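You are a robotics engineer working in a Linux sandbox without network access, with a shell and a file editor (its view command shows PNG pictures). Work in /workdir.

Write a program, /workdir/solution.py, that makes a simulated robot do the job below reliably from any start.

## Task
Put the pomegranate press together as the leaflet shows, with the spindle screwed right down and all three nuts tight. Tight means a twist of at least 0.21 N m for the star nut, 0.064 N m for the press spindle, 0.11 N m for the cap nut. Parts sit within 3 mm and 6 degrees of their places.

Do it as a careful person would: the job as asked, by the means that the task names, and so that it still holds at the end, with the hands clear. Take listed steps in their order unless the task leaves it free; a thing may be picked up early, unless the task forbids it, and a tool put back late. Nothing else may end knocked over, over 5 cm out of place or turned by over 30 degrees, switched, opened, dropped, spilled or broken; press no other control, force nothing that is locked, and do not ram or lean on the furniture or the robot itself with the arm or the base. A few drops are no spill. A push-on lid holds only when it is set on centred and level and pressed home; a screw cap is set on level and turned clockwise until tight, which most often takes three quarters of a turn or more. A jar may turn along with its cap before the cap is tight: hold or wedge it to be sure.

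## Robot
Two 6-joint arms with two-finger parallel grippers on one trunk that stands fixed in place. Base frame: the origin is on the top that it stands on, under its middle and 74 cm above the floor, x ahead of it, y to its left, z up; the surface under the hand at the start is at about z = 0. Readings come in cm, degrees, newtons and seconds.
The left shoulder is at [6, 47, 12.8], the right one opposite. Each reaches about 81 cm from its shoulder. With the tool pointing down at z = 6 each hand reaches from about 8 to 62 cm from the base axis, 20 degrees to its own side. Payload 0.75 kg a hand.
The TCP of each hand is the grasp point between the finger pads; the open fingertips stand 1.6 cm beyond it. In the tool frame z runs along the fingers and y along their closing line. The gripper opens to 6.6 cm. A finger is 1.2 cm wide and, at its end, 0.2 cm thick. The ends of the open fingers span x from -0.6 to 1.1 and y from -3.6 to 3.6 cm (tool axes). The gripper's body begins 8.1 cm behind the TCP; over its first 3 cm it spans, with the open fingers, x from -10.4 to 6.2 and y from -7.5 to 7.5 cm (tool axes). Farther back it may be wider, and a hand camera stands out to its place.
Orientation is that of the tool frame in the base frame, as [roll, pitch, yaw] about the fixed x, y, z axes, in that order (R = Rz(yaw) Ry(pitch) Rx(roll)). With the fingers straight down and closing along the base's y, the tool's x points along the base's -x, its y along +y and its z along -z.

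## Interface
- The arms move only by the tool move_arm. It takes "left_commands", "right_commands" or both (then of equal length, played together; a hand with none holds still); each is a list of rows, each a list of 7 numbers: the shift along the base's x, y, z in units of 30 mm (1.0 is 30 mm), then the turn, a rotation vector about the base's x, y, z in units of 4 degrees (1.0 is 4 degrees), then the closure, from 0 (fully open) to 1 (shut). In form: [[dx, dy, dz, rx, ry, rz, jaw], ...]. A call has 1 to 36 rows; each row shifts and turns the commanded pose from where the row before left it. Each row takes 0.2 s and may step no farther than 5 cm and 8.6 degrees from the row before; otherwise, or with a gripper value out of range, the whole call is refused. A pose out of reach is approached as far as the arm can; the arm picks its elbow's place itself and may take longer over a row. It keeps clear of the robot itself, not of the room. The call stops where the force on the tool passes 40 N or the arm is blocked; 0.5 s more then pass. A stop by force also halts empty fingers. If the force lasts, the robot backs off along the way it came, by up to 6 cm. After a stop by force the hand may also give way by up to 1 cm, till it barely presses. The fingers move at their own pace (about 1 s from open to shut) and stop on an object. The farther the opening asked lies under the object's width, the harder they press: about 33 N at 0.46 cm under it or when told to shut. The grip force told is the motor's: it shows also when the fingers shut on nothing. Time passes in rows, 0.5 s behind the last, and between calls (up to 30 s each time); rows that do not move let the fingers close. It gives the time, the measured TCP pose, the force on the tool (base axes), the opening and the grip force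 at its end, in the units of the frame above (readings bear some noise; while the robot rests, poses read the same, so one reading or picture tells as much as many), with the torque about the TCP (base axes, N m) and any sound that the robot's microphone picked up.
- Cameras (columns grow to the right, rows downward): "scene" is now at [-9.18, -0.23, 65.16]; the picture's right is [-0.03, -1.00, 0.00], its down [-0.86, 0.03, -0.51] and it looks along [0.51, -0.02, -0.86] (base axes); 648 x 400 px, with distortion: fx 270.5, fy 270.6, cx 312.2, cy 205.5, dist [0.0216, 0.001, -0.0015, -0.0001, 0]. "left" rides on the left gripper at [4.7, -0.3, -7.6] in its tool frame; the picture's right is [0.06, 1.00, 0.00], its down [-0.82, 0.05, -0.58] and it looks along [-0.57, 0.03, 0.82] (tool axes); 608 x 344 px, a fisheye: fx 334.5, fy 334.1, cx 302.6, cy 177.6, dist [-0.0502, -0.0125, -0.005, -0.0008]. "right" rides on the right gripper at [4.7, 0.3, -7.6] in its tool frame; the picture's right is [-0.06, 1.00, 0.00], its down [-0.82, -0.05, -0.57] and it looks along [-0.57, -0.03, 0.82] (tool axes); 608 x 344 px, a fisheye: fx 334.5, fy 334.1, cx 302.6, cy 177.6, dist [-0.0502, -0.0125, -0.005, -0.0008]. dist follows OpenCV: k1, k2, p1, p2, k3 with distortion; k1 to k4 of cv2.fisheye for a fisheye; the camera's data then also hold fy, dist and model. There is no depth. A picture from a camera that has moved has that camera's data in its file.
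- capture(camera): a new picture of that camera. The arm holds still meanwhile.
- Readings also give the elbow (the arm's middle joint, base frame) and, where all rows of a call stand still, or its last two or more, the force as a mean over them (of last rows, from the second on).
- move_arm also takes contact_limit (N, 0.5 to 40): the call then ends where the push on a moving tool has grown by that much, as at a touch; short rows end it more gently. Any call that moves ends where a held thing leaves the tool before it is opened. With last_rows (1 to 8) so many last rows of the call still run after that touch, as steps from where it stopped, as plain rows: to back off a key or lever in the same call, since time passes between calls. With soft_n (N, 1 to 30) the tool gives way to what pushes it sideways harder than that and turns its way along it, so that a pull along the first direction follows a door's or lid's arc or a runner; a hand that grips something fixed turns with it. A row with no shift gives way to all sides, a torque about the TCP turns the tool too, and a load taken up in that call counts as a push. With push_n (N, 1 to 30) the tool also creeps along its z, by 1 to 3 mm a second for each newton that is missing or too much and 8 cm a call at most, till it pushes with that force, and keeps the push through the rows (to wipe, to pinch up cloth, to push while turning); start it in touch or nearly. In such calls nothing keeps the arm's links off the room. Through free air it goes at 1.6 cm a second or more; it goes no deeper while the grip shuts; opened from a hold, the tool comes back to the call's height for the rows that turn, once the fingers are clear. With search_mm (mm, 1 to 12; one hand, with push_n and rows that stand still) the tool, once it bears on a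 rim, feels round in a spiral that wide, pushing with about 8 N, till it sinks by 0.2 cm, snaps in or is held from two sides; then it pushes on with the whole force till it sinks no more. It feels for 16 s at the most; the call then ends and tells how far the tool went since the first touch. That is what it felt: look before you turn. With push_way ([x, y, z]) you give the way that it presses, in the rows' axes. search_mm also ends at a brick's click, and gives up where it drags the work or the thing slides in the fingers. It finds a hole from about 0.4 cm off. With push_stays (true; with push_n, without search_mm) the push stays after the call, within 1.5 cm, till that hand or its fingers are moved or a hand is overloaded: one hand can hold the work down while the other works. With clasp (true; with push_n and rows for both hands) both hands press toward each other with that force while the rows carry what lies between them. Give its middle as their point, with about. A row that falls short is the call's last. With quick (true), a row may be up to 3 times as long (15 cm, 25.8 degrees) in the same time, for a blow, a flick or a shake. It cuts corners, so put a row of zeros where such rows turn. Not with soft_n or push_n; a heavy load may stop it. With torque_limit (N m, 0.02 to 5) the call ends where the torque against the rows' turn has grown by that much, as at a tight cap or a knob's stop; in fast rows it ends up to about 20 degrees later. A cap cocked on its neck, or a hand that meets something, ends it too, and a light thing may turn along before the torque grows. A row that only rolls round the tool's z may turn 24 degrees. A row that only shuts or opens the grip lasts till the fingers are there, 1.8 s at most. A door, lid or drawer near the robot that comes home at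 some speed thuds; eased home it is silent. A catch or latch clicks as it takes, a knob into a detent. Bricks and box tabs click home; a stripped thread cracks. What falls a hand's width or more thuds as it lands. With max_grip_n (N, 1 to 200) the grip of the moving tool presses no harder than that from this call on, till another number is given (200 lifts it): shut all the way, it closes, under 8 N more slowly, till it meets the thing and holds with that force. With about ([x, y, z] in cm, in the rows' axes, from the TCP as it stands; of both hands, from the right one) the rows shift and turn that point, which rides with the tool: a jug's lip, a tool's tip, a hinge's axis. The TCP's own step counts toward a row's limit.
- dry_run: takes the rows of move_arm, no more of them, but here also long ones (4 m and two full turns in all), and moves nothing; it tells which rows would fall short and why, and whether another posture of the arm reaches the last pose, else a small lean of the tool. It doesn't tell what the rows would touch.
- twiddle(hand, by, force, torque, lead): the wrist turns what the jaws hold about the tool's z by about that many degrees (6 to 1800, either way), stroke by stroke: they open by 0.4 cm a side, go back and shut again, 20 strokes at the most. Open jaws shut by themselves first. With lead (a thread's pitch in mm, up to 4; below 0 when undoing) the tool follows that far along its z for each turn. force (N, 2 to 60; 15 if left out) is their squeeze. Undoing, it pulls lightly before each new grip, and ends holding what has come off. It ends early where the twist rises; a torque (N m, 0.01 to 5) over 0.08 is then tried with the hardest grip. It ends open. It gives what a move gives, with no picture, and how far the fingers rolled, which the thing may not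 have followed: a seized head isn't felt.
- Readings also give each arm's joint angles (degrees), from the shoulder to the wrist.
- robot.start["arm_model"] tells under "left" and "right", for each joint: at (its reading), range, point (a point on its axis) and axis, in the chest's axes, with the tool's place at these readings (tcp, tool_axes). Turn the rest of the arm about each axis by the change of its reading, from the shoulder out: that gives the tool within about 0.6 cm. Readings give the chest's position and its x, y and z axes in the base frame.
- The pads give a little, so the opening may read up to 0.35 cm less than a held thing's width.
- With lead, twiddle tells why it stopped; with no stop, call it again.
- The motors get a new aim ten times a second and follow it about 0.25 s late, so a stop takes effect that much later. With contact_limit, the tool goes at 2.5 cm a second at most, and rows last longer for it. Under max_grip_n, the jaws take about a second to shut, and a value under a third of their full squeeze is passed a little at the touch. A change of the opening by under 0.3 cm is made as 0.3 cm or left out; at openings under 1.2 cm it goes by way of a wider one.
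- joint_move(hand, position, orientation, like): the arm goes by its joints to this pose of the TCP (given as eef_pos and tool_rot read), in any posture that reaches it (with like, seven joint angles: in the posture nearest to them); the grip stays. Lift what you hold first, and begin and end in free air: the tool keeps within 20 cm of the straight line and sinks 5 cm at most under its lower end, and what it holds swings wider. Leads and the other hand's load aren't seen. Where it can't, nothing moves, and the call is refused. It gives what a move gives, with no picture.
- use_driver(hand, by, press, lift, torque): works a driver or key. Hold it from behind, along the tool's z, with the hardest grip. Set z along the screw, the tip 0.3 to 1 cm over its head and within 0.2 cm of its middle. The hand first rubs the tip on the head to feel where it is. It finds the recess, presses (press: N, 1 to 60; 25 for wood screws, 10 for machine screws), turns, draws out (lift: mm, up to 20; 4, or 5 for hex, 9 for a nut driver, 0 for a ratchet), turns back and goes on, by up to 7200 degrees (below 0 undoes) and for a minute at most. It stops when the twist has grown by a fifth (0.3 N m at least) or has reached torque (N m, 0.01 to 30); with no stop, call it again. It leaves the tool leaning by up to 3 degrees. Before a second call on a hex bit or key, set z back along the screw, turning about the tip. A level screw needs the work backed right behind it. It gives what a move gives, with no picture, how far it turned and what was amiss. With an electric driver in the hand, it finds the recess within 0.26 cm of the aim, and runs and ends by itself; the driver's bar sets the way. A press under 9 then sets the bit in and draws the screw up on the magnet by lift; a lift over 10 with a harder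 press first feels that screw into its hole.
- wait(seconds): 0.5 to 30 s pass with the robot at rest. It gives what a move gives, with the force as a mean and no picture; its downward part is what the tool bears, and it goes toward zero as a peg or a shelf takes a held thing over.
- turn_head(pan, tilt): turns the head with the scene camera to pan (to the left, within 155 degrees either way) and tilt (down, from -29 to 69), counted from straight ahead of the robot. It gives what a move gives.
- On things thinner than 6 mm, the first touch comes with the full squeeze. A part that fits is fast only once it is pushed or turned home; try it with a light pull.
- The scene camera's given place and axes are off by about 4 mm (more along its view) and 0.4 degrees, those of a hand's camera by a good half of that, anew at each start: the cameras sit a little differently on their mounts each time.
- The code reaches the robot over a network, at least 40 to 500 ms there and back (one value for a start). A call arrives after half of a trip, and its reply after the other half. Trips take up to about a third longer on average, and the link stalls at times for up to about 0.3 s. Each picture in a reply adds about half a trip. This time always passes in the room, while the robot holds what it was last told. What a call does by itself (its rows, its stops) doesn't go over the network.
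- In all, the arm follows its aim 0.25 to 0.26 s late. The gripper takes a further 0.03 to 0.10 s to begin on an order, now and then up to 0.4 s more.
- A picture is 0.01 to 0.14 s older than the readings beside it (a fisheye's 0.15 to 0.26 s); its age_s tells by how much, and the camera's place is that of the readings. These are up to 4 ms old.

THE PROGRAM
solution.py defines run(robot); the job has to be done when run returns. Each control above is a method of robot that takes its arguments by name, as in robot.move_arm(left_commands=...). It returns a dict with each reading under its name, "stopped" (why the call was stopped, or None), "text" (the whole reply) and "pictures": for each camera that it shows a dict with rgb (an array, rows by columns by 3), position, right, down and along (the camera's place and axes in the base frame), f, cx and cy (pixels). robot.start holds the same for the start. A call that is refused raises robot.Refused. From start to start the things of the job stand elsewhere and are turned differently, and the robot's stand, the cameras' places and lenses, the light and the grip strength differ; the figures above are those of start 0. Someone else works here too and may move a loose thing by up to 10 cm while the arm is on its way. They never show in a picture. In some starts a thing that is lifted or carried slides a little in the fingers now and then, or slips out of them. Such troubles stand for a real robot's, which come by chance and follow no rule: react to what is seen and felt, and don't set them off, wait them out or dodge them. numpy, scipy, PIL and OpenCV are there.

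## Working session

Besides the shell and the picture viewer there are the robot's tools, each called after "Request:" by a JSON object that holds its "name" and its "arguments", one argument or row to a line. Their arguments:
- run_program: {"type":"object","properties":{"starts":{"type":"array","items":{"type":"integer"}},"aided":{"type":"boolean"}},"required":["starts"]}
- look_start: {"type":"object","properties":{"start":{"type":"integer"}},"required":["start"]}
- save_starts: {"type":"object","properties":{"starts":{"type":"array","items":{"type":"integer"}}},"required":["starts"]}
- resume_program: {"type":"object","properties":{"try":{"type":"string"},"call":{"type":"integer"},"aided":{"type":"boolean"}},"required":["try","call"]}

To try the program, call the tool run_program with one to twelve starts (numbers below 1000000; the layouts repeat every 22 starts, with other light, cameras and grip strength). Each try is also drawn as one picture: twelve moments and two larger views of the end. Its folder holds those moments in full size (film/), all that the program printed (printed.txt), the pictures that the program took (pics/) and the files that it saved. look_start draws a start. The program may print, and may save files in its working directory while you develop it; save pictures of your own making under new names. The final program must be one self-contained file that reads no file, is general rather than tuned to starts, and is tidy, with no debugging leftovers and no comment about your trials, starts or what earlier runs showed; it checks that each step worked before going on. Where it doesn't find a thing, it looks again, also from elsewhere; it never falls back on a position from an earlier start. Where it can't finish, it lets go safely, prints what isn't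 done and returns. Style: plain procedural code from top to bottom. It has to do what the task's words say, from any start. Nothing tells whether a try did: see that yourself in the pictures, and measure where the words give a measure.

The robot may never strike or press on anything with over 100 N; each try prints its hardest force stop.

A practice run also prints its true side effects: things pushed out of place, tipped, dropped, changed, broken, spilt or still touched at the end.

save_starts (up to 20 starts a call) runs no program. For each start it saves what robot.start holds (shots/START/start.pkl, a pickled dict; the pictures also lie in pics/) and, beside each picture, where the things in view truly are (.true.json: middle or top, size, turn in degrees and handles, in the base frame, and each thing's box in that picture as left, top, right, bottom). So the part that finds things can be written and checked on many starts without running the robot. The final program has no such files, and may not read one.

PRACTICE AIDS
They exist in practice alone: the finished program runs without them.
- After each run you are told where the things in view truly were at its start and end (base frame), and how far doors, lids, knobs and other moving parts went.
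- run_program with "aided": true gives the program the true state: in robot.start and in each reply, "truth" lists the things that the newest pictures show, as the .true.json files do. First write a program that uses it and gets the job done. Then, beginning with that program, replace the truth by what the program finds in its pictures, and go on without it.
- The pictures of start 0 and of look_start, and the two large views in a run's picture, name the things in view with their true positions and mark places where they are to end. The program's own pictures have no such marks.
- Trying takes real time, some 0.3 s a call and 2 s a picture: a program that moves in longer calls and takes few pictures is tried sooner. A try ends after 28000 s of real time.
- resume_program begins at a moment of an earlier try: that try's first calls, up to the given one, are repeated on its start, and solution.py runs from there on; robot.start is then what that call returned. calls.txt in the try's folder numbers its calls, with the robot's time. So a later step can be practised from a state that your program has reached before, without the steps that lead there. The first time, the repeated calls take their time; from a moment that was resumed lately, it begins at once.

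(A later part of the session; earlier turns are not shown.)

```bash
cd /workdir && cat src/e_parts.py src/f_room.py
```

```text
from b_solid import *
# ---------------------------------------------------------------- the parts of the press (cm, each standing on z = 0)

RODS, ROD_TOP, THREAD_END = (-6.8, 6.8), 19.0, 17.3
CUP_RING = (0.0, -8.4)
PEGS, RIDGES = (-10.5, -5.5), (5.3, 9.9)
RACK_PLACES = {"tube": [(x, 0, 0.8) for x in PEGS], "washer": [(x, 0, 1.57) for x in RIDGES], "spindle": [(0, 0, 0.8)]}
LEAFLET = np.array([15.2, 21.25, 26.3])


def rounded(corners, radius, bend=4, between=10):
    corners = np.array(corners, float)
    arcs = []
    for before, corner, after in zip(np.roll(corners, 1, 0), corners, np.roll(corners, -1, 0)):
        u, v = unit(before - corner), unit(after - corner)
        half = np.arccos(u @ v) / 2
        centre = corner + unit(u + v) * radius / np.sin(half)
        ends = corner + np.array([u, v]) * radius / np.tan(half) - centre
        arcs.append(centre + unit(np.linspace(*ends, bend)) * radius)
    return np.vstack([np.r_[a, np.linspace(a[-1], b[0], between + 2)[1:-1]] for a, b in zip(arcs, arcs[1:] + arcs[:1])])


def lobed(inner, outer, lobes, count):
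    wave = (1 - np.cos(lobes * np.arange(count) * 2 * np.pi / count)) / 2
    return circle(inner + (outer - inner) * wave, count)


def turned(profile, rings, sides=()):
    """A round part from its profile, its sharp rims (radius, z, points) and its walls (r0, z0, r1, z1, points)."""
    shape = new_shape()
    add_lathe(shape, profile)
    for radius, z, count in rings:
        add_ring(shape, radius, z, count=count)
    for *wall, count in sides:
        add_side(shape, *wall, count=count)
    shape.posts = [(0, 0, max(r for r, _ in profile), max(z for _, z in profile))]
    return shape


def base_shape():
    shape = turned([(3.4, 1.4), (2.5, 2.2), (2.5, 5.2), (3.2, 6.1), (3.2, 6.2), (0, 6.2)], [(3.2, 6.2, 48)])
    outline = rounded([(8.96, 5.1), (-8.96, 5.1), (-8.96, -3.98), (-3.58, -11.91), (3.58, -11.91), (8.96, -3.98)], 2.0)
    add_hull(shape, [(*xy, z) for xy in outline * 0.985 for z in (0, 1.28)])
    add_loop(shape, outline, 1.345)
    add_ring(shape, 2.6, 1.7, CUP_RING)
    shape.posts += [(0, -7.5, 5, 1.7)] + [(x, y, 5, 1.4) for x in (-4.6, 4.6) for y in (-3, 1.2)]
    for x in RODS:
        add_lathe(shape, [(1.3, 1.4), (1, 2.4), (1, 6.2), (0.39, 6.2), (0.39, 18.8), (0.27, ROD_TOP), (0, ROD_TOP)], (x, 0))
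        add_ring(shape, 1, 6.21, (x, 0), 20)
        add_ring(shape, 0.27, ROD_TOP, (x, 0), 10)
        add_side(shape, 1, 2.7, 1, 6, (x, 0), 6)
        add_side(shape, 0.395, 6.5, 0.395, 17.2, (x, 0), 24)
        add_side(shape, 0.4, 17.5, 0.4, 18.7, (x, 0), 6)
        shape.posts += [(x, 0, 1, 6.2), (x, 0, 0.4, ROD_TOP)]
    return shape


def pan_shape():
    shape = turned([(0, 0), (4.68, 0), (4.68, 1.6), (4.44, 1.6), (4.42, 0.42), (0.28, 0.42), (0.28, 1.25), (0, 1.25)],
                   [(4.68, 1.6, 64), (4.44, 1.6, 64), (4.32, 0.42, 48), (4.68, 0, 48), (0.18, 1.28, 8)],
                   [(4.68, 0, 4.68, 1.6, 4), (0.28, 0.42, 0.28, 1.1, 3)])
    for x in RODS:
        side = np.sign(x)
        add_block(shape, (4.55 * side, 8.2 * side), (-1.28, 1.28), (0, 0.42), (10, 8))
        add_ring(shape, 0.47, 0.42, (x, 0), 20)
        add_block(shape, (0.53 * side, 0.74 * side), (-4.7, -7.75), (0, 1.16), (0, 10))
        shape.posts.append((x, 0, 1.7, 0.45))
    shape.posts += [(0, -5.5, 1, 1.2), (0, -7, 1, 1.2)]
    return shape


def bar_shape():
    shape = new_shape()
    add_block(shape, (-8.2, 8.2), (-1.6, 1.6), (0, 1.8), (60, 14), foot=True)
    for x, radius in ((RODS[0], 0.475), (0, 0.68), (RODS[1], 0.475)):
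        add_ring(shape, radius, 1.8, (x, 0), 24)
    shape.posts = [(x, 0, 1.8, 1.8) for x in np.linspace(-6.8, 6.8, 9)]
    return shape


def rack_shape():
    shape = turned([(1.29, 0.8), (1.29, 3), (0.62, 3), (0.62, 0.8)], [(1.29, 3, 32), (0.62, 3, 20), (1.29, 0.8, 24)],
                   [(1.29, 0.8, 1.29, 3, 5)])
    add_block(shape, (-12.48, 11.48), (-2.99, 2.99), (0, 0.78), (36, 10), foot=True)
    for x in RIDGES:
        add_block(shape, (x - 0.36, x + 0.36), (-2.48, 2.48), (0.78, 1.57), (2, 10))
        shape.posts += [(x, y, 0.4, 1.6) for y in np.linspace(-2.2, 2.2, 7)]
    shape.posts += [(x, 0, 0.5, 3.6) for x in PEGS]
    shape.posts += [(x, y, 1.55, 0.78) for x in np.linspace(-11, 10, 12) for y in (-1.5, 1.5)]
    return shape


def star_shape():
    shape = turned([(0.89, 0), (0.89, 0.7), (1.27, 0.7), (1.27, 1.59), (1.0, 1.72), (0, 1.8)], [(0.89, 0, 20)])
    for z in (0.7, 1.59):
        add_loop(shape, lobed(1.3, 1.6, 6, 48), z)
    for angle in (30, 90, 150):
        add_hull(shape, apply(spin(angle), box((-1.52, 1.52), (-0.2, 0.2), (0.7, 1.57))))
    shape.posts = [(0, 0, 1.6, 1.8)]
    return shape


def square_edges(shape, half, z, count):
    corners = [(half, half, z), (-half, half, z), (-half, -half, z), (half, -half, z)]
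    for a, b in zip(corners, corners[1:] + corners[:1]):
        add_line(shape, a, b, count)


def grip_shape():
    shape = turned([(2.6, 0), (2.69, 0.16), (2.69, 0.96), (2.56, 1.2), (0, 1.2)], [])
    for z in (0.16, 0.96):
        add_loop(shape, lobed(2.88, 2.715, 12, 96), z)
    square_edges(shape, 0.4, 1.2, 8)
    shape.posts = [(0, 0, 2.88, 1.2)]
    return shape


def spindle_shape():
    shape = turned([(0, 0), (0.33, 0), (0.56, 0.7), (0.56, 4), (1.31, 4), (1.31, 5.94), (0.3, 6), (0.3, 8.1), (0, 8.2)],
                   [(0.33, 0, 10), (1.31, 4, 32), (1.31, 5.94, 32), (0.2, 8.2, 14)],
                   [(0.33, 0, 0.52, 0.7, 3), (0.56, 0.8, 0.56, 4, 10), (1.31, 4, 1.31, 5.94, 8), (0.3, 7.2, 0.3, 8, 5)])
    add_hull(shape, box((-0.38, 0.38), (-0.38, 0.38), (6, 7.2)))
    for z in (6, 7.2):
        square_edges(shape, 0.38, z, 3)
    for x, y, _ in box((-0.38, 0.38), (-0.38, 0.38), (0,)):
        add_line(shape, (x, y, 6), (x, y, 7.2), 5)
    shape.posts = [(0, 0, 1.3, 6), (0, 0, 0.5, 8.2)]
    return shape


def leaflet_shape():
    """The leaflet leans back from its lower edge."""
    shape = new_shape()
    corners = [(0, -LEAFLET[1], 0), (0, LEAFLET[1], 0), LEAFLET, LEAFLET * (1, -1, 1)]
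    add_hull(shape, corners + [LEAFLET * (1, 1, 0), LEAFLET * (1, -1, 0)])
    for a, b in zip(corners, corners[1:] + corners[:1]):
        add_line(shape, a, b, 25)
    shape.posts = [(x, y, 3, 0.5) for x in (3, 8, 13) for y in np.linspace(-18.5, 18.5, 11)]
    return shape


SHAPES = {
    "leaflet": leaflet_shape(),
    "base": base_shape(),
    "rack": rack_shape(),
    "cup": turned([(0, 0), (2.39, 0), (2.39, 4), (2.13, 4), (2.08, 0.38), (0, 0.38)],
                  [(2.39, 4, 48), (2.13, 4, 48), (2.39, 0.05, 48), (2.03, 0.38, 32)], [(2.39, 0.3, 2.39, 3.7, 8)]),
    "catcher": turned([(0, 0), (1.7, 0), (1.9, 1.8), (2.71, 1.8), (2.71, 2), (1.82, 2), (1.52, 0.28), (0, 0.28)],
                      [(2.71, 2, 48), (1.82, 2, 48), (1.52, 0.28, 32)]),
    "pan": pan_shape(),
    "disc": turned([(0, 0), (2.72, 0), (2.72, 1.0), (2.6, 1.2), (0, 1.2)], [(2.72, 1.1, 64), (0.31, 1.2, 20), (2.7, 0, 32)]),
    "basket": turned([(3.095, 0), (3.095, 5.5), (2.865, 5.5), (2.865, 0)],
                     [(3.095, 5.5, 64), (2.865, 5.5, 64), (3.095, 0, 48), (2.865, 0, 48)], [(3.095, 0.3, 3.095, 5.2, 12)]),
    "plunger": turned([(0, 0), (2.72, 0), (2.72, 0.45), (0.8, 0.45), (0.8, 5.8), (0, 5.8)],
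                      [(2.72, 0, 48), (2.72, 0.45, 48), (0.8, 5.8, 24)], [(0.8, 0.45, 0.8, 5.8, 12)]),
    "tube": turned([(0.8, 0), (0.8, 9.1), (0.47, 9.1)], [(0.8, 9.1, 28), (0.47, 9.1, 18), (0.8, 0, 20)],
                   [(0.8, 0, 0.8, 9.1, 20)]),
    "bar": bar_shape(),
    "washer": turned([(0.44, 0), (0.8, 0), (0.8, 0.18), (0.44, 0.18)], [(0.8, 0.18, 28), (0.44, 0.18, 18), (0.8, 0, 28)]),
    "star": star_shape(),
    "spindle": spindle_shape(),
    "grip": grip_shape(),
    "cap": turned([(1.1, 0), (1.1, 1.3), (0.6, 1.65), (0, 1.8)], [(1.1, 0, 32), (1.1, 1.3, 32)], [(1.1, 0, 1.1, 1.3, 4)]),
}
ROUND = ("cup", "catcher", "disc", "basket", "plunger", "tube", "washer", "cap")
SHAPES["plunger"].posts = [(0, 0, 2.75, 0.5), (0, 0, 0.8, 5.8)]
from c_arm import *
from d_fit import *
from e_parts import *
# ---------------------------------------------------------------- keeping clear of things

ROBOT_POSTS = [(0, 0, 6.5, 4), (-2, 0, 5, 70), (6, 47, 11.3, 15), (6, -47, 11.3, 15), (6, 47, 8, 18), (6, -47, 8, 18),
               (-8, 47, 10, 8), (-8, -47, 10, 8)]
CRUISE = 8.0


def lattice(x, y, z, step):
    axes = [np.linspace(a, b, int(np.ceil(abs(b - a) / step)) + 1) for a, b in (x, y, z)]
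    return np.stack(np.meshgrid(*axes), -1).reshape(-1, 3)


def balls(points, radius):
    """Rows of x, y, z, the reach sideways and the reach downward."""
    return np.c_[points, np.full((len(points), 2), radius)]


HAND_BODY = np.vstack([balls(lattice((-2, 2), (-6.5, 6.5), (-10.5, -9.1), 1.7), 1.1),
                       balls(lattice((-9, -3), (-1, 1), (-14, -10.9), 2.0), 1.5),
                       balls(lattice((3.6, 5.4), (-0.5, 0.5), (-9, -7.4), 1.0), 1.1),
                       balls(lattice((0, 0), (0, 0), (-21, -13), 2.7), 4.0)])
FINGER = balls(np.vstack([lattice((0.02 - 0.36 * back, 0.95 + 0.2 * back), (0.12, 0.12 + 0.43 * min(back, 7)),
                                  (1.55 - back, 1.55 - back), 0.5 + 0.15 * back)
                          for back in (0, 0.6, 1.3, 2.1, 3, 4, 5.2, 6.5, 8)]), 0.15)


def hand_balls(gap):
    finger = FINGER + (0, gap / 2, 0, 0, 0)
    return np.vstack([HAND_BODY, finger, finger * (1, -1, 1, 1, 1)])


def link_balls(side, q):
    upper, fore, _ = arm_links(side, q)
    return balls(np.r_[apply(upper, np.outer([12, 18, 24, 30.6], UP)), apply(fore, np.outer([6, 12, 18, 24, 30], UP))], 3.6)


def posts_of(thing):
    """Upright cylinders (x, y, radius, top) that enclose the thing."""
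    T = world(thing)
    if tilt_of(T) < 20:
        return [(*apply(T, (x, y, top))[:2], radius, T[2, 3] + top) for x, y, radius, top in thing.shape.posts]
    return [(x, y, max(r0, r1), z + max(r0, r1)) for _, _, r0, z0, r1, z1 in thing.shape.skins if z1 > z0
            for x, y, z in apply(T, np.outer(np.linspace(z0 + 0.3, z1 - 0.3, int(z1 - z0) + 2), UP))]


def with_parts(job, holder):
    return [holder] + [thing for thing in job.things.values() if thing.parent is holder]


def in_hand(arm):
    return inv(arm.hand.T) @ world(arm.load)


def load_balls(arm):
    shape, held = arm.load.shape, in_hand(arm)
    if tilt_of(world(arm.load)) > 20:
        return balls(apply(held, shape.corners), 0.3)
    return np.array([(*apply(held, (x, y, 0)), radius, 0.1) for x, y, radius, _ in shape.posts])


def surroundings(job, arm, ignore=(), gap=None, load=True):
    """What the arm has to keep clear of, and the hand with whatever it carries."""
    carried = [other.load for other in job.arms.values()]
    posts = ROBOT_POSTS + [post for thing in job.things.values() if thing.seen
                           and not any(thing is other for other in [*ignore, *carried]) for post in posts_of(thing)]
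    other = job.arms["left" if arm.side == "right" else "right"]
    hand = hand_balls(arm.gap if gap is None else gap)
    if load and arm.load is not None:
        hand = np.r_[hand, load_balls(arm)]
    return Record(posts=np.array(posts + job.clutter), leaflet=job.things["leaflet"], wall=job.wall, hand=hand, side=arm.side,
                  other=np.r_[link_balls(other.side, other.q), balls(apply(hand_pose(other), np.outer([-2, -9, -16], UP)), 8)])


def clearance(room, T, floor=-9.0):
    """The least distance between the arm, with its tool at T, and its surroundings or a floor at this height."""
    q = inverse(room.side, T)
    if q is None:
        return -9.0
    moving = np.r_[np.c_[apply(T, room.hand[:, :3]), room.hand[:, 3:]], link_balls(room.side, q)[4:]]
    x, y, z, radius, drop = moving.T
    low = z - drop
    posts = room.posts[room.posts[:, 3] > low.min() - 6]
    posts = posts[norm(posts[:, :2] - T[:2, 3]) - posts[:, 2] < norm(moving[:, :2] - T[:2, 3]).max() + 8]
    gaps = np.maximum(np.hypot(x[:, None] - posts[:, 0], y[:, None] - posts[:, 1]) - posts[:, 2] - radius[:, None],
                      low[:, None] - posts[:, 3])
    deep, aside, _ = apply(inv(room.leaflet.T), moving[:, :3]).T
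    leaflet = np.max([0.5 * z - 0.866 * deep, np.abs(aside) - LEAFLET[1], z - LEAFLET[2]], axis=0) - radius
    coarse = moving[radius > 1]
    arms = norm(coarse[:, None, :3] - room.other[:, :3]) - coarse[:, 3:4] - room.other[:, 3] - 2
    return float(min(gaps.min(initial=10.0), leaflet.min(), (room.wall - x - radius).min(), low.min() - floor,
                     low[drop > 1].min() - 0.5, arms.min()))


def joint_path(a, b):
    steps = max(np.abs(b - a) / (3, 3, 3, 6, 5, 6.5))
    return list(np.linspace(a, b, int(np.ceil(steps)) + 1)[1:])


def line_path(arm, start, goal, step=1.0):
    """Motor angles along a straight line of the tool, or None where the arm can't follow it."""
    turn = rotvec(goal @ inv(start))
    count = max(1, int(np.ceil(max(norm(goal[:3, 3] - start[:3, 3]) / step, norm(turn) / 4))))
    path = [motor_angles(arm, pose(start[:3, 3] + (goal - start)[:3, 3] * t, rot(turn * t) @ start[:3, :3]))
            for t in np.arange(1, count + 1) / count]
    if any(q is None for q in path) or not within_limits(path[-1]) or np.abs(np.diff(path, axis=0)).max(initial=0) > 40:
        return None
    return path


def is_free(arm, room, path, margin):
    order = sorted(range(len(path)), key=lambda k: k % 4)
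    return all(clearance(room, true_pose(arm, path[k]), CRUISE - margin) > margin for k in order)


def ways_out(arm, room, T, margin):
    """Short paths from T up into free air, each a list of motor angles that begins at T."""
    first = motor_angles(arm, T)
    inward = unit((SHOULDER[arm.side] - T[:3, 3]) * (1, 1, 0))
    ways = [[first]] if is_free(arm, room, [first], margin) else []
    usual = [(0, direction) for direction in (UP, -T[:3, 2], unit(UP + 0.5 * inward), unit(UP + 1.5 * inward))]
    for lift, direction in usual + [(lift, unit((*xy, 1.2))) for lift in (3, 9) for xy in circle(1, 6)]:
        if lift and len(ways) > 2:
            break
        way, least, kept = [first], clearance(room, T), -6
        for distance in np.arange(1.5, 27, 1.5):
            step = shifted(T, UP * min(distance, lift) + direction * max(distance - lift, 0))
            q = motor_angles(arm, step)
            room_left = clearance(room, step) if within_limits(q, -1.5) else -9
            if room_left < min(margin, least - 0.15):
                break
            way, least = way + [q], max(least, room_left)
            if distance >= kept + 6 and is_free(arm, room, [q], margin):
                ways.append(way)
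                kept = distance
    return sorted(ways, key=len)


def plan(arm, room, goal, margin=1.8):
    """Motor angles that take the tool to the goal without touching anything, or None."""
    if not within_limits(motor_angles(arm, goal)):
        return None
    outs, ins = ways_out(arm, room, hand_pose(arm), margin), ways_out(arm, room, goal, margin)
    pairs = sorted(((a, b) for a in outs for b in ins), key=lambda pair: len(pair[0]) + len(pair[1]))
    for out, back in pairs[:30] + pairs[30::3]:
        middle = joint_path(out[-1], back[-1])
        if is_free(arm, room, middle, margin):
            return out[1:] + middle + back[-2::-1]
    for out, back in pairs[::-7][:8]:
        for shoulder, elbow, pitch in ((-15, 85, 105), (-30, 90, 100), (0, 70, 90)):
            high = [np.array([q[0], shoulder, elbow, 0, pitch, q[5]]) for q in (out[-1], back[-1])]
            middle = joint_path(out[-1], high[0]) + joint_path(*high) + joint_path(high[1], back[-1])
            if is_free(arm, room, middle, margin):
                return out[1:] + middle + back[-2::-1]
    return None
```

```bash
cd /workdir && cat src/x_tail.py ghost.py both.sh ed.py; cat rp.py; ls runs 2>/dev/null | tail -5; ls
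```

```text
import pickle, os, sys, time, numpy as np
np.set_printoptions(precision=2,suppress=True,linewidth=250)
np.set_printoptions(legacy='1.25')
NAMES={'press base':'base','juice cup':'cup','seed catcher':'catcher','juice pan':'pan','drain disc':'disc','press basket':'basket','press plunger':'plunger','spacer tube':'tube','crossbar':'bar','washer':'washer','star nut':'star','press spindle':'spindle','hand grip':'grip','cap nut':'cap'}
def truth_pose(o):
    k=NAMES[o['name']]; c=np.array(o['centre']); T=flat(*c,o['yaw'])@pose(R=rot((o['tilt'],0,0)))
    return T@pose((0,{'base':3.4,'pan':1.58}.get(k,0),-o['size'][2]/2))
def truth_things(truth):
    out={}
    for o in truth or []:
        if o['name'] in NAMES:
            k=NAMES[o['name']]; n=k
            if k in('tube','washer','star'): n=k+(' 2' if k+' 1' in out else ' 1')
            out[n]=truth_pose(o)
    return out
class Spy:
    "records calls and pictures"
    def __init__(s,robot): s.r=robot; s.start=robot.start; s.Refused=robot.Refused; s.log=[]; s.n=0; s.last=robot.start; s.truth=robot.start.get('truth'); s.known=truth_things(s.truth); s.job=None; os.makedirs('shots',exist_ok=True)
    def __getattr__(s,name):
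        def call(**kw):
            r=getattr(s.r,name)(**kw)
            if 'time' in r and 'left_eef_pos' in r: s.last=r
            for c,p in (r.get('pictures') or {}).items():
                s.truth=r.get('truth'); s.known.update(truth_things(s.truth)); p=dict(p); p['rgb']=cv2.imencode('.jpg',p['rgb'],[1,97,cv2.IMWRITE_JPEG_SAMPLING_FACTOR,0x111111])[1]
                pickle.dump(dict(cam=c,pic=p,truth=r.get('truth'),call=len(s.log)+1,job=frozen(s.job),state={k:v for k,v in s.last.items() if k not in('pictures','text','truth')}),open(f'shots/{s.n:03d}.pkl','wb')); s.n+=1; SHOT[0]=s.n-1
            s.log.append((name,kw,{k:v for k,v in r.items() if k not in('pictures','truth')}))
            extra=[l for l in r.get('text','').split('\n') if any(w in l for w in ('sound','heard','thud','crack','click'))] if name!='capture' else []
            if (r.get('stopped') and 'torque_limit' not in kw) or extra: print('  !!',len(s.log),name,r.get('stopped'),extra)
            return r
        return call
    def save(s,**extra): pickle.dump(dict(log=s.log,**extra),open('data.pkl','wb'))
SHOT=[0]
def frozen(job):
    if job is None: return None
    r,rep=job.robot,job.reply; job.robot=None; job.reply={k:v for k,v in rep.items() if k not in('pictures','truth')}
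    for t in job.things.values(): t.shape=None
    b=pickle.dumps(job); job.robot,job.reply=r,rep
    for t in job.things.values(): t.shape=SHAPES[t.kind]
    return b
def thaw(b,robot=None):
    job=pickle.loads(b); job.robot=robot; vars(job).setdefault('wall',68.)
    for t in job.things.values():
        t.shape=SHAPES[t.kind]
        vars(t).setdefault('failed',[]); vars(t).setdefault('measured',False); t.holder=job.things['base']
        if hasattr(t,'spec'): t.spec=PARTS.get('lying '*t.lying+t.kind,PARTS[t.kind])
    if robot is not None: robot.job=job
    return job
def mark(job,name):
    open(f'state_{name}.pkl','wb').write(frozen(job)); print(f'== {name} call {len(job.robot.log)} shot {SHOT[0]} t={job.reply.get("time")}',flush=True)
def restore(robot,run,name): return thaw(open(f'/workdir/runs/{run}/state_{name}.pkl','rb').read(),robot)

_search=search
def draw(view,bodies,solids,tag):
    if not view.lens.fisheye: return
    im=cv2.resize((255*(view.rgb[:,:,::-1]/255.)**.75).astype(np.uint8),None,fx=1.5,fy=1.5,interpolation=cv2.INTER_CUBIC) if not hasattr(view,'im') else view.im
    for b in bodies:
        e=visible_edges(view,b,list(bodies)+list(solids))
        if not len(e.index): continue
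        find_edges(e,2); w=edge_errors(e,1.0)[2]
        for p,ww in zip(e.pixels,w): cv2.circle(im,tuple(np.round(((p+.5)*1.5-.5)*16).astype(int)),16,(0,255,0) if ww>.15 else (255,0,255),-1,cv2.LINE_AA,4)
    if not hasattr(view,'im'): view.no=SHOT[0]; view.tag=''
    view.im=im; view.tag+=tag+' '; o=im[::-1,::-1].copy(); cv2.putText(o,f'{view.no} {view.tag}',(4,16),0,.6,(0,255,255),1)
    os.makedirs('fits',exist_ok=True); cv2.imwrite(f'fits/{view.no:03d}.jpg',o,[1,85])
def search(view,body,bodies,solids,*a,**k):
    m=_search(view,body,bodies,solids,*a,**k); draw(view,bodies,solids,f"{getattr(bodies[0],'name','')} {m:.2f}"); return m
def nearest_true(job,th):
    T=truth_things(job.robot.truth); B=job.robot.known.get('base'); est=inv(job.things['base'].T)@world(th)
    c=[inv(B)@P for n,P in T.items() if n.split()[0]==th.kind and B is not None]
    return (min(c,key=lambda P:norm(P[:3,3]-est[:3,3])) if c else None),est
def truly(job,th):
    P,est=nearest_true(job,th); B=job.robot.known.get('base')
    return '' if P is None else f'| true {P[:3,3]} tilt {tilt_of(P):.0f} yaw {yaw_of(P):.0f} base {as_six(B)[[0,1,5]].round(1)}'
def debug_truth(job,arm):
    th=arm.load; P,est=nearest_true(job,th)
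    if P is not None:
        mid=(0,0,th.shape.corners[:,2].max()/2)
        print('  est-true (mid)',apply(est,mid)-apply(P,mid),'tilt',round(tilt_of(est),1),round(tilt_of(P),1),'yaw',round(wrap(yaw_of(est)-yaw_of(P),180),1) if is_keyed(th) else '')
_new_job=new_job; _run=run
def new_job(robot):
    job=_new_job(robot)
    if isinstance(robot,Spy): robot.job=job
    return job
def logged(f,robot):
    "runs f with prints going to log.txt; only a digest is printed"
    import io,contextlib,traceback
    robot=Spy(robot)
    with open('log.txt','w',buffering=1) as out, contextlib.redirect_stdout(out):
        try: f(robot)
        except Exception: print('CRASH',traceback.format_exc()[-900:])
    robot.save(); L=open('log.txt').read().split('\n'); last=[l for l in L if l.startswith('==')][-1:]
    print(last,[l[:70] for l in L if l.startswith(('Trouble','CRASH','Not','The'))][:8])
def run(robot): logged(_run,robot)
import sys,time,io,contextlib,traceback
exec(open('rp.py').read())
import t4
def upd(arm): arm.hand.T=hand_pose(arm)
ROWS=[0]
def follow(job,arm,path,free=True,**o): arm.q=np.array(path[-1]); upd(arm); ROWS[0]+=len(path)+8; return True
def set_gap(job,arm,gap,force=200): arm.jaw=1-gap/6.6; arm.gap=gap if gap else 3.0; ROWS[0]+=10
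def relax(job,arm): ROWS[0]+=5
def regain_aim(job,arm): pass
def roll(job,arm,d,rate=23,**o): arm.q[5]+=d; upd(arm); return 'torque_limit' not in o
def hand_view(job,arm): ROWS[0]+=10
def look_past_load(*a): pass
def measure_held(*a): return .5
def measure_base(*a): return .5
def close_on(job,arm,thing,spec,force): arm.jaw=1; arm.gap=spec.width; ROWS[0]+=10
def follow_base(*a): return .5
def measure_spindle(job,arm,thing): thing.measured=True
def stays_put(*a): return True
def measure_loose(*a): ROWS[0]+=10
def measure_seated(job,arm,thing,*a): return .5,flat(*thing.seat,yaw_of(thing.T))
def calibrate_mount(*a): pass
def calibrate_arm(job,arm,*a): arm.calibrated=True
def tighten(*a): return 1
SP=pickle.load(open('v/spindles.pkl','rb'))
for k in (12,16): SP[k]=SP[k]@pose((0,0,4.1))@pose(R=rot((180,0,0)))@pose((0,0,-4.1))
def look_round(job): [park(job,a) for a in job.arms.values()]
def truly(*a): return ''
def debug_truth(*a): pass
def mark(*a): pass
for k in eval(sys.argv[1]) if __name__=='__main__' else []:
    job=thaw(open(f'v/job{k}.pkl','rb').read()); T=t4.truth_all(k); sh=(T['base']-job.things['base'].T)[:3,3]*(1,1,0); job.reply={h+n:[0,0,0] for h in ('left','right') for n in('_force','_ft_torque','_finger_force')}; job.reply['stopped']=None
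    for n,th in job.things.items():
        if n=='spindle':
            th.T=shifted(SP[k],-sh); th.seen=True
        if not th.seen:
            c=[X for m,X in T.items() if m.split()[0]==th.kind]; o=job.things['star 1'].T
            th.T=shifted(flat(*max(c,key=lambda X:norm((X-o)[:3,3]))[:2,3]),-sh); th.seen=True
    map_clutter(job,t4.views(k)[0]); job.wall=wall_foot(t4.views(k)[0],job.edge)-1
    job.arms['right'].calibrated=True; out=[]; ROWS[0]=0; t0=time.time()
    for a in job.arms.values(): a.aim_known=True
    for n in STEPS:
        th=job.cur=job.things[n]; f=io.StringIO(); err=''
        with contextlib.redirect_stdout(f):
            st=frozen(job)
            try: fit_part(job,th)
            except Trouble as e:
                open(f'v/g{k}_{n}.pkl','wb').write(st); open(f'v/g{k}_{n}_end.pkl','wb').write(frozen(job))
                err=f'!!{e} [{traceback.extract_tb(e.__traceback__)[-2].name}]'; th.T=flat(*th.spec.seats[th.number]); th.parent=job.things['base']; th.done=True
                for a in job.arms.values(): a.load=None; a.q=motor_angles(a,tool_pose((27,54*np.sign(SHOULDER[a.side][1]),27),0)); upd(a)
        L=f.getvalue().split('\n'); g=[l.split()[1] for l in L if l.startswith('  grasp')]; h=[l.split()[1][0]+l.split()[2]+l.split()[3][:4] for l in L if l.startswith('  handover')]
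        if h or err or min(map(float,g+['9']))<1: out.append(f"{n} {' '.join(g+h)} {err}")
        if 'dragged' in f.getvalue(): out.append('DRAG')
    print(k,round(time.time()-t0),ROWS[0]//5,out,flush=True)
(OMP_NUM_THREADS=1 python $1 'range(0,11)' $2 > v/a.txt 2>&1 & OMP_NUM_THREADS=1 python $1 'range(11,22)' $2 > v/b.txt 2>&1; wait); cat v/a.txt v/b.txt
def edit(f,*pairs):
    if '.' not in f: f=f'/workdir/src/{f}.py'
    s=open(f).read()
    for a,b in pairs:
        assert a in s,a
        s=s.replace(a,b)
    open(f,'w').write(s)
import sys,pickle,glob
exec(open('/workdir/build.py').read().split("if __name__")[0])
exec(body(False)); exec(open('/workdir/src/x_tail.py').read())
def rdir(n): return glob.glob(f'/workdir/runs/{n:03d}_*' if isinstance(n,int) else f'/workdir/runs/{n[0]:03d}_start{n[1]}')[0]
def load(n): return pickle.load(open(rdir(n)+'/data.pkl','rb'))
def state(n,name): return thaw(open(rdir(n)+f'/state_{name}.pkl','rb').read())
def shot(n,i):
    "job (as it was when the picture was taken), view and record of a recorded picture"
    s=pickle.load(open(rdir(n)+f'/shots/{i:03d}.pkl','rb')); p=s['pic']; p['rgb']=cv2.imdecode(p['rgb'],1); job=thaw(s['job'])
    job.robot=Record(capture=lambda camera:{'pictures':{camera:p}},truth=s['truth'],known=truth_things(s['truth']))
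    v=make_view(p,frame(shifted(camera_pose(p),job.head_shift))) if s['cam']=='scene' else hand_view(job,job.arms[s['cam']])
    return job,v,s
from mt import mont
def over(view,bodies,solids=(),sc=1.5,crop=False,tag=''):
    im=cv2.resize((255*(view.rgb[:,:,::-1]/255.)**.75).astype(np.uint8),None,fx=sc,fy=sc,interpolation=cv2.INTER_CUBIC); P=[]
    for b in bodies:
        e=visible_edges(view,b,list(bodies)+list(solids))
        if not len(e.index): continue
        find_edges(e,2); w=edge_errors(e,1.0)[2]; P.append((e.pixels+.5)*sc-.5)
        for p,ww in zip(P[-1],w): cv2.circle(im,tuple(np.round(p*16).astype(int)),16,(0,255,0) if ww>.15 else (255,0,255),-1,cv2.LINE_AA,4)
    if crop and P:
        P=np.vstack(P); a=np.maximum(P.min(0)-25,0).astype(int); b=(P.max(0)+25).astype(int); im=im[a[1]:b[1],a[0]:b[0]]
    im=im[::-1,::-1].copy() if view.lens.fisheye else im
    cv2.putText(im,str(tag),(4,16),0,.6,(0,255,255),1); return im
def dimfit(sights,P,Sg,reaches=(4,3,2,2,1.5)):
    "bodies with .make(P) are rebuilt; frames with sigma are free"
    keys=list(Sg); P0=dict(P); free=[]
    for view,bodies,_ in sights:
        for f in chain(view.camera)+[g for b in bodies for g in chain(b)]:
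            if f.sigma.any() and not any(f is g for g in free): free.append(f)
    allb={id(b):b for _,bs,os_ in sights for b in bs+os_ if hasattr(b,'make')}
    sigma=np.r_[np.maximum(np.concatenate([f.sigma for f in free]),1e-5),[Sg[k] for k in keys]]
    for reach in reaches:
      for tol in reach*np.array([.6,.4]):
        made={}
        for b in allb.values():
            if b.make not in made: made[b.make]=[b.make(P)]+[b.make({**P,k:P[k]+.01}) for k in keys]
            b.shape=made[b.make][0]
        H=np.diag(sigma**-2.); pull=H@np.r_[np.concatenate([as_six(inv(f.prior)@f.T) for f in free]),[P[k]-P0[k] for k in keys]]
        for view,bodies,others in sights:
            for b in bodies:
                e=visible_edges(view,b,bodies+others)
                if not len(e.index): continue
                find_edges(e,reach); placed,err,w,g=edge_errors(e,tol); J=edge_jacobian(e,placed,g,free); K=np.zeros((len(err),len(keys)))
                if hasattr(b,'make'):
                    T=world(b); eye=apply(inv(T),world(view.camera)[:3,3])
                    for j,sh in enumerate(made[b.make][1:]): K[:,j]=(((edges_seen_from(sh,eye)[0][e.index]-e.points)@T[:3,:3].T)*g).sum(1)/.01
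                J=np.c_[J,K]; W=J.T*w/tol**2; H+=W@J; pull+=W@err
        st=np.linalg.solve(H,-pull)
        for i,f in enumerate(free): f.T=f.T@from_six(st[6*i:6*i+6])
        for j,k in enumerate(keys): P[k]+=st[6*len(free)+j]
    sd=np.sqrt(np.diag(np.linalg.inv(H)))[6*len(free):]
    print({k:f'{P[k]:.3f}~{s:.3f}' for k,s in zip(keys,sd)})
search=_search
027_start126
027_start129
027_start130
028_start132
029_start114
both.sh
build.py
dv.py
e1.py
e2.py
e3.py
e4.py
e5.py
e6.py
e7.py
e8.py
ed.py
fits
fm.py
ghost.py
hm.py
hm2.py
lg.py
lu.sh
lu0.py
lu1.py
lu2.py
m1.py
m2.py
m3.py
m4.py
mont.py
mt.py
mv.py
old
pics
plot.py
q1.py
q2.py
q3.py
q4.py
q5.py
q6.py
q7.py
q8.py
q9.py
rp.py
runs
shots
solution.py
sp0.py
sp1.py
sp2.py
sp3.py
sp4.py
sp5.py
sp6.py
sp7.py
src
st.py
stack.py
start0
t1.py
t2.py
t3.py
t4.py
t5.py
t6.py
t7.py
t_base.py
t_err.py
t_err2.py
t_fing.py
t_lag.py
t_p1.py
t_p2.py
t_parts.py
t_plan.py
tk.py
top.py
tr.py
v
z1.py
z10.py
z11.py
z12.py
z13.py
z14.py
z2.py
z3.py
z4.py
z5.py
z6.py
z7.py
z8.py
z9.py
```

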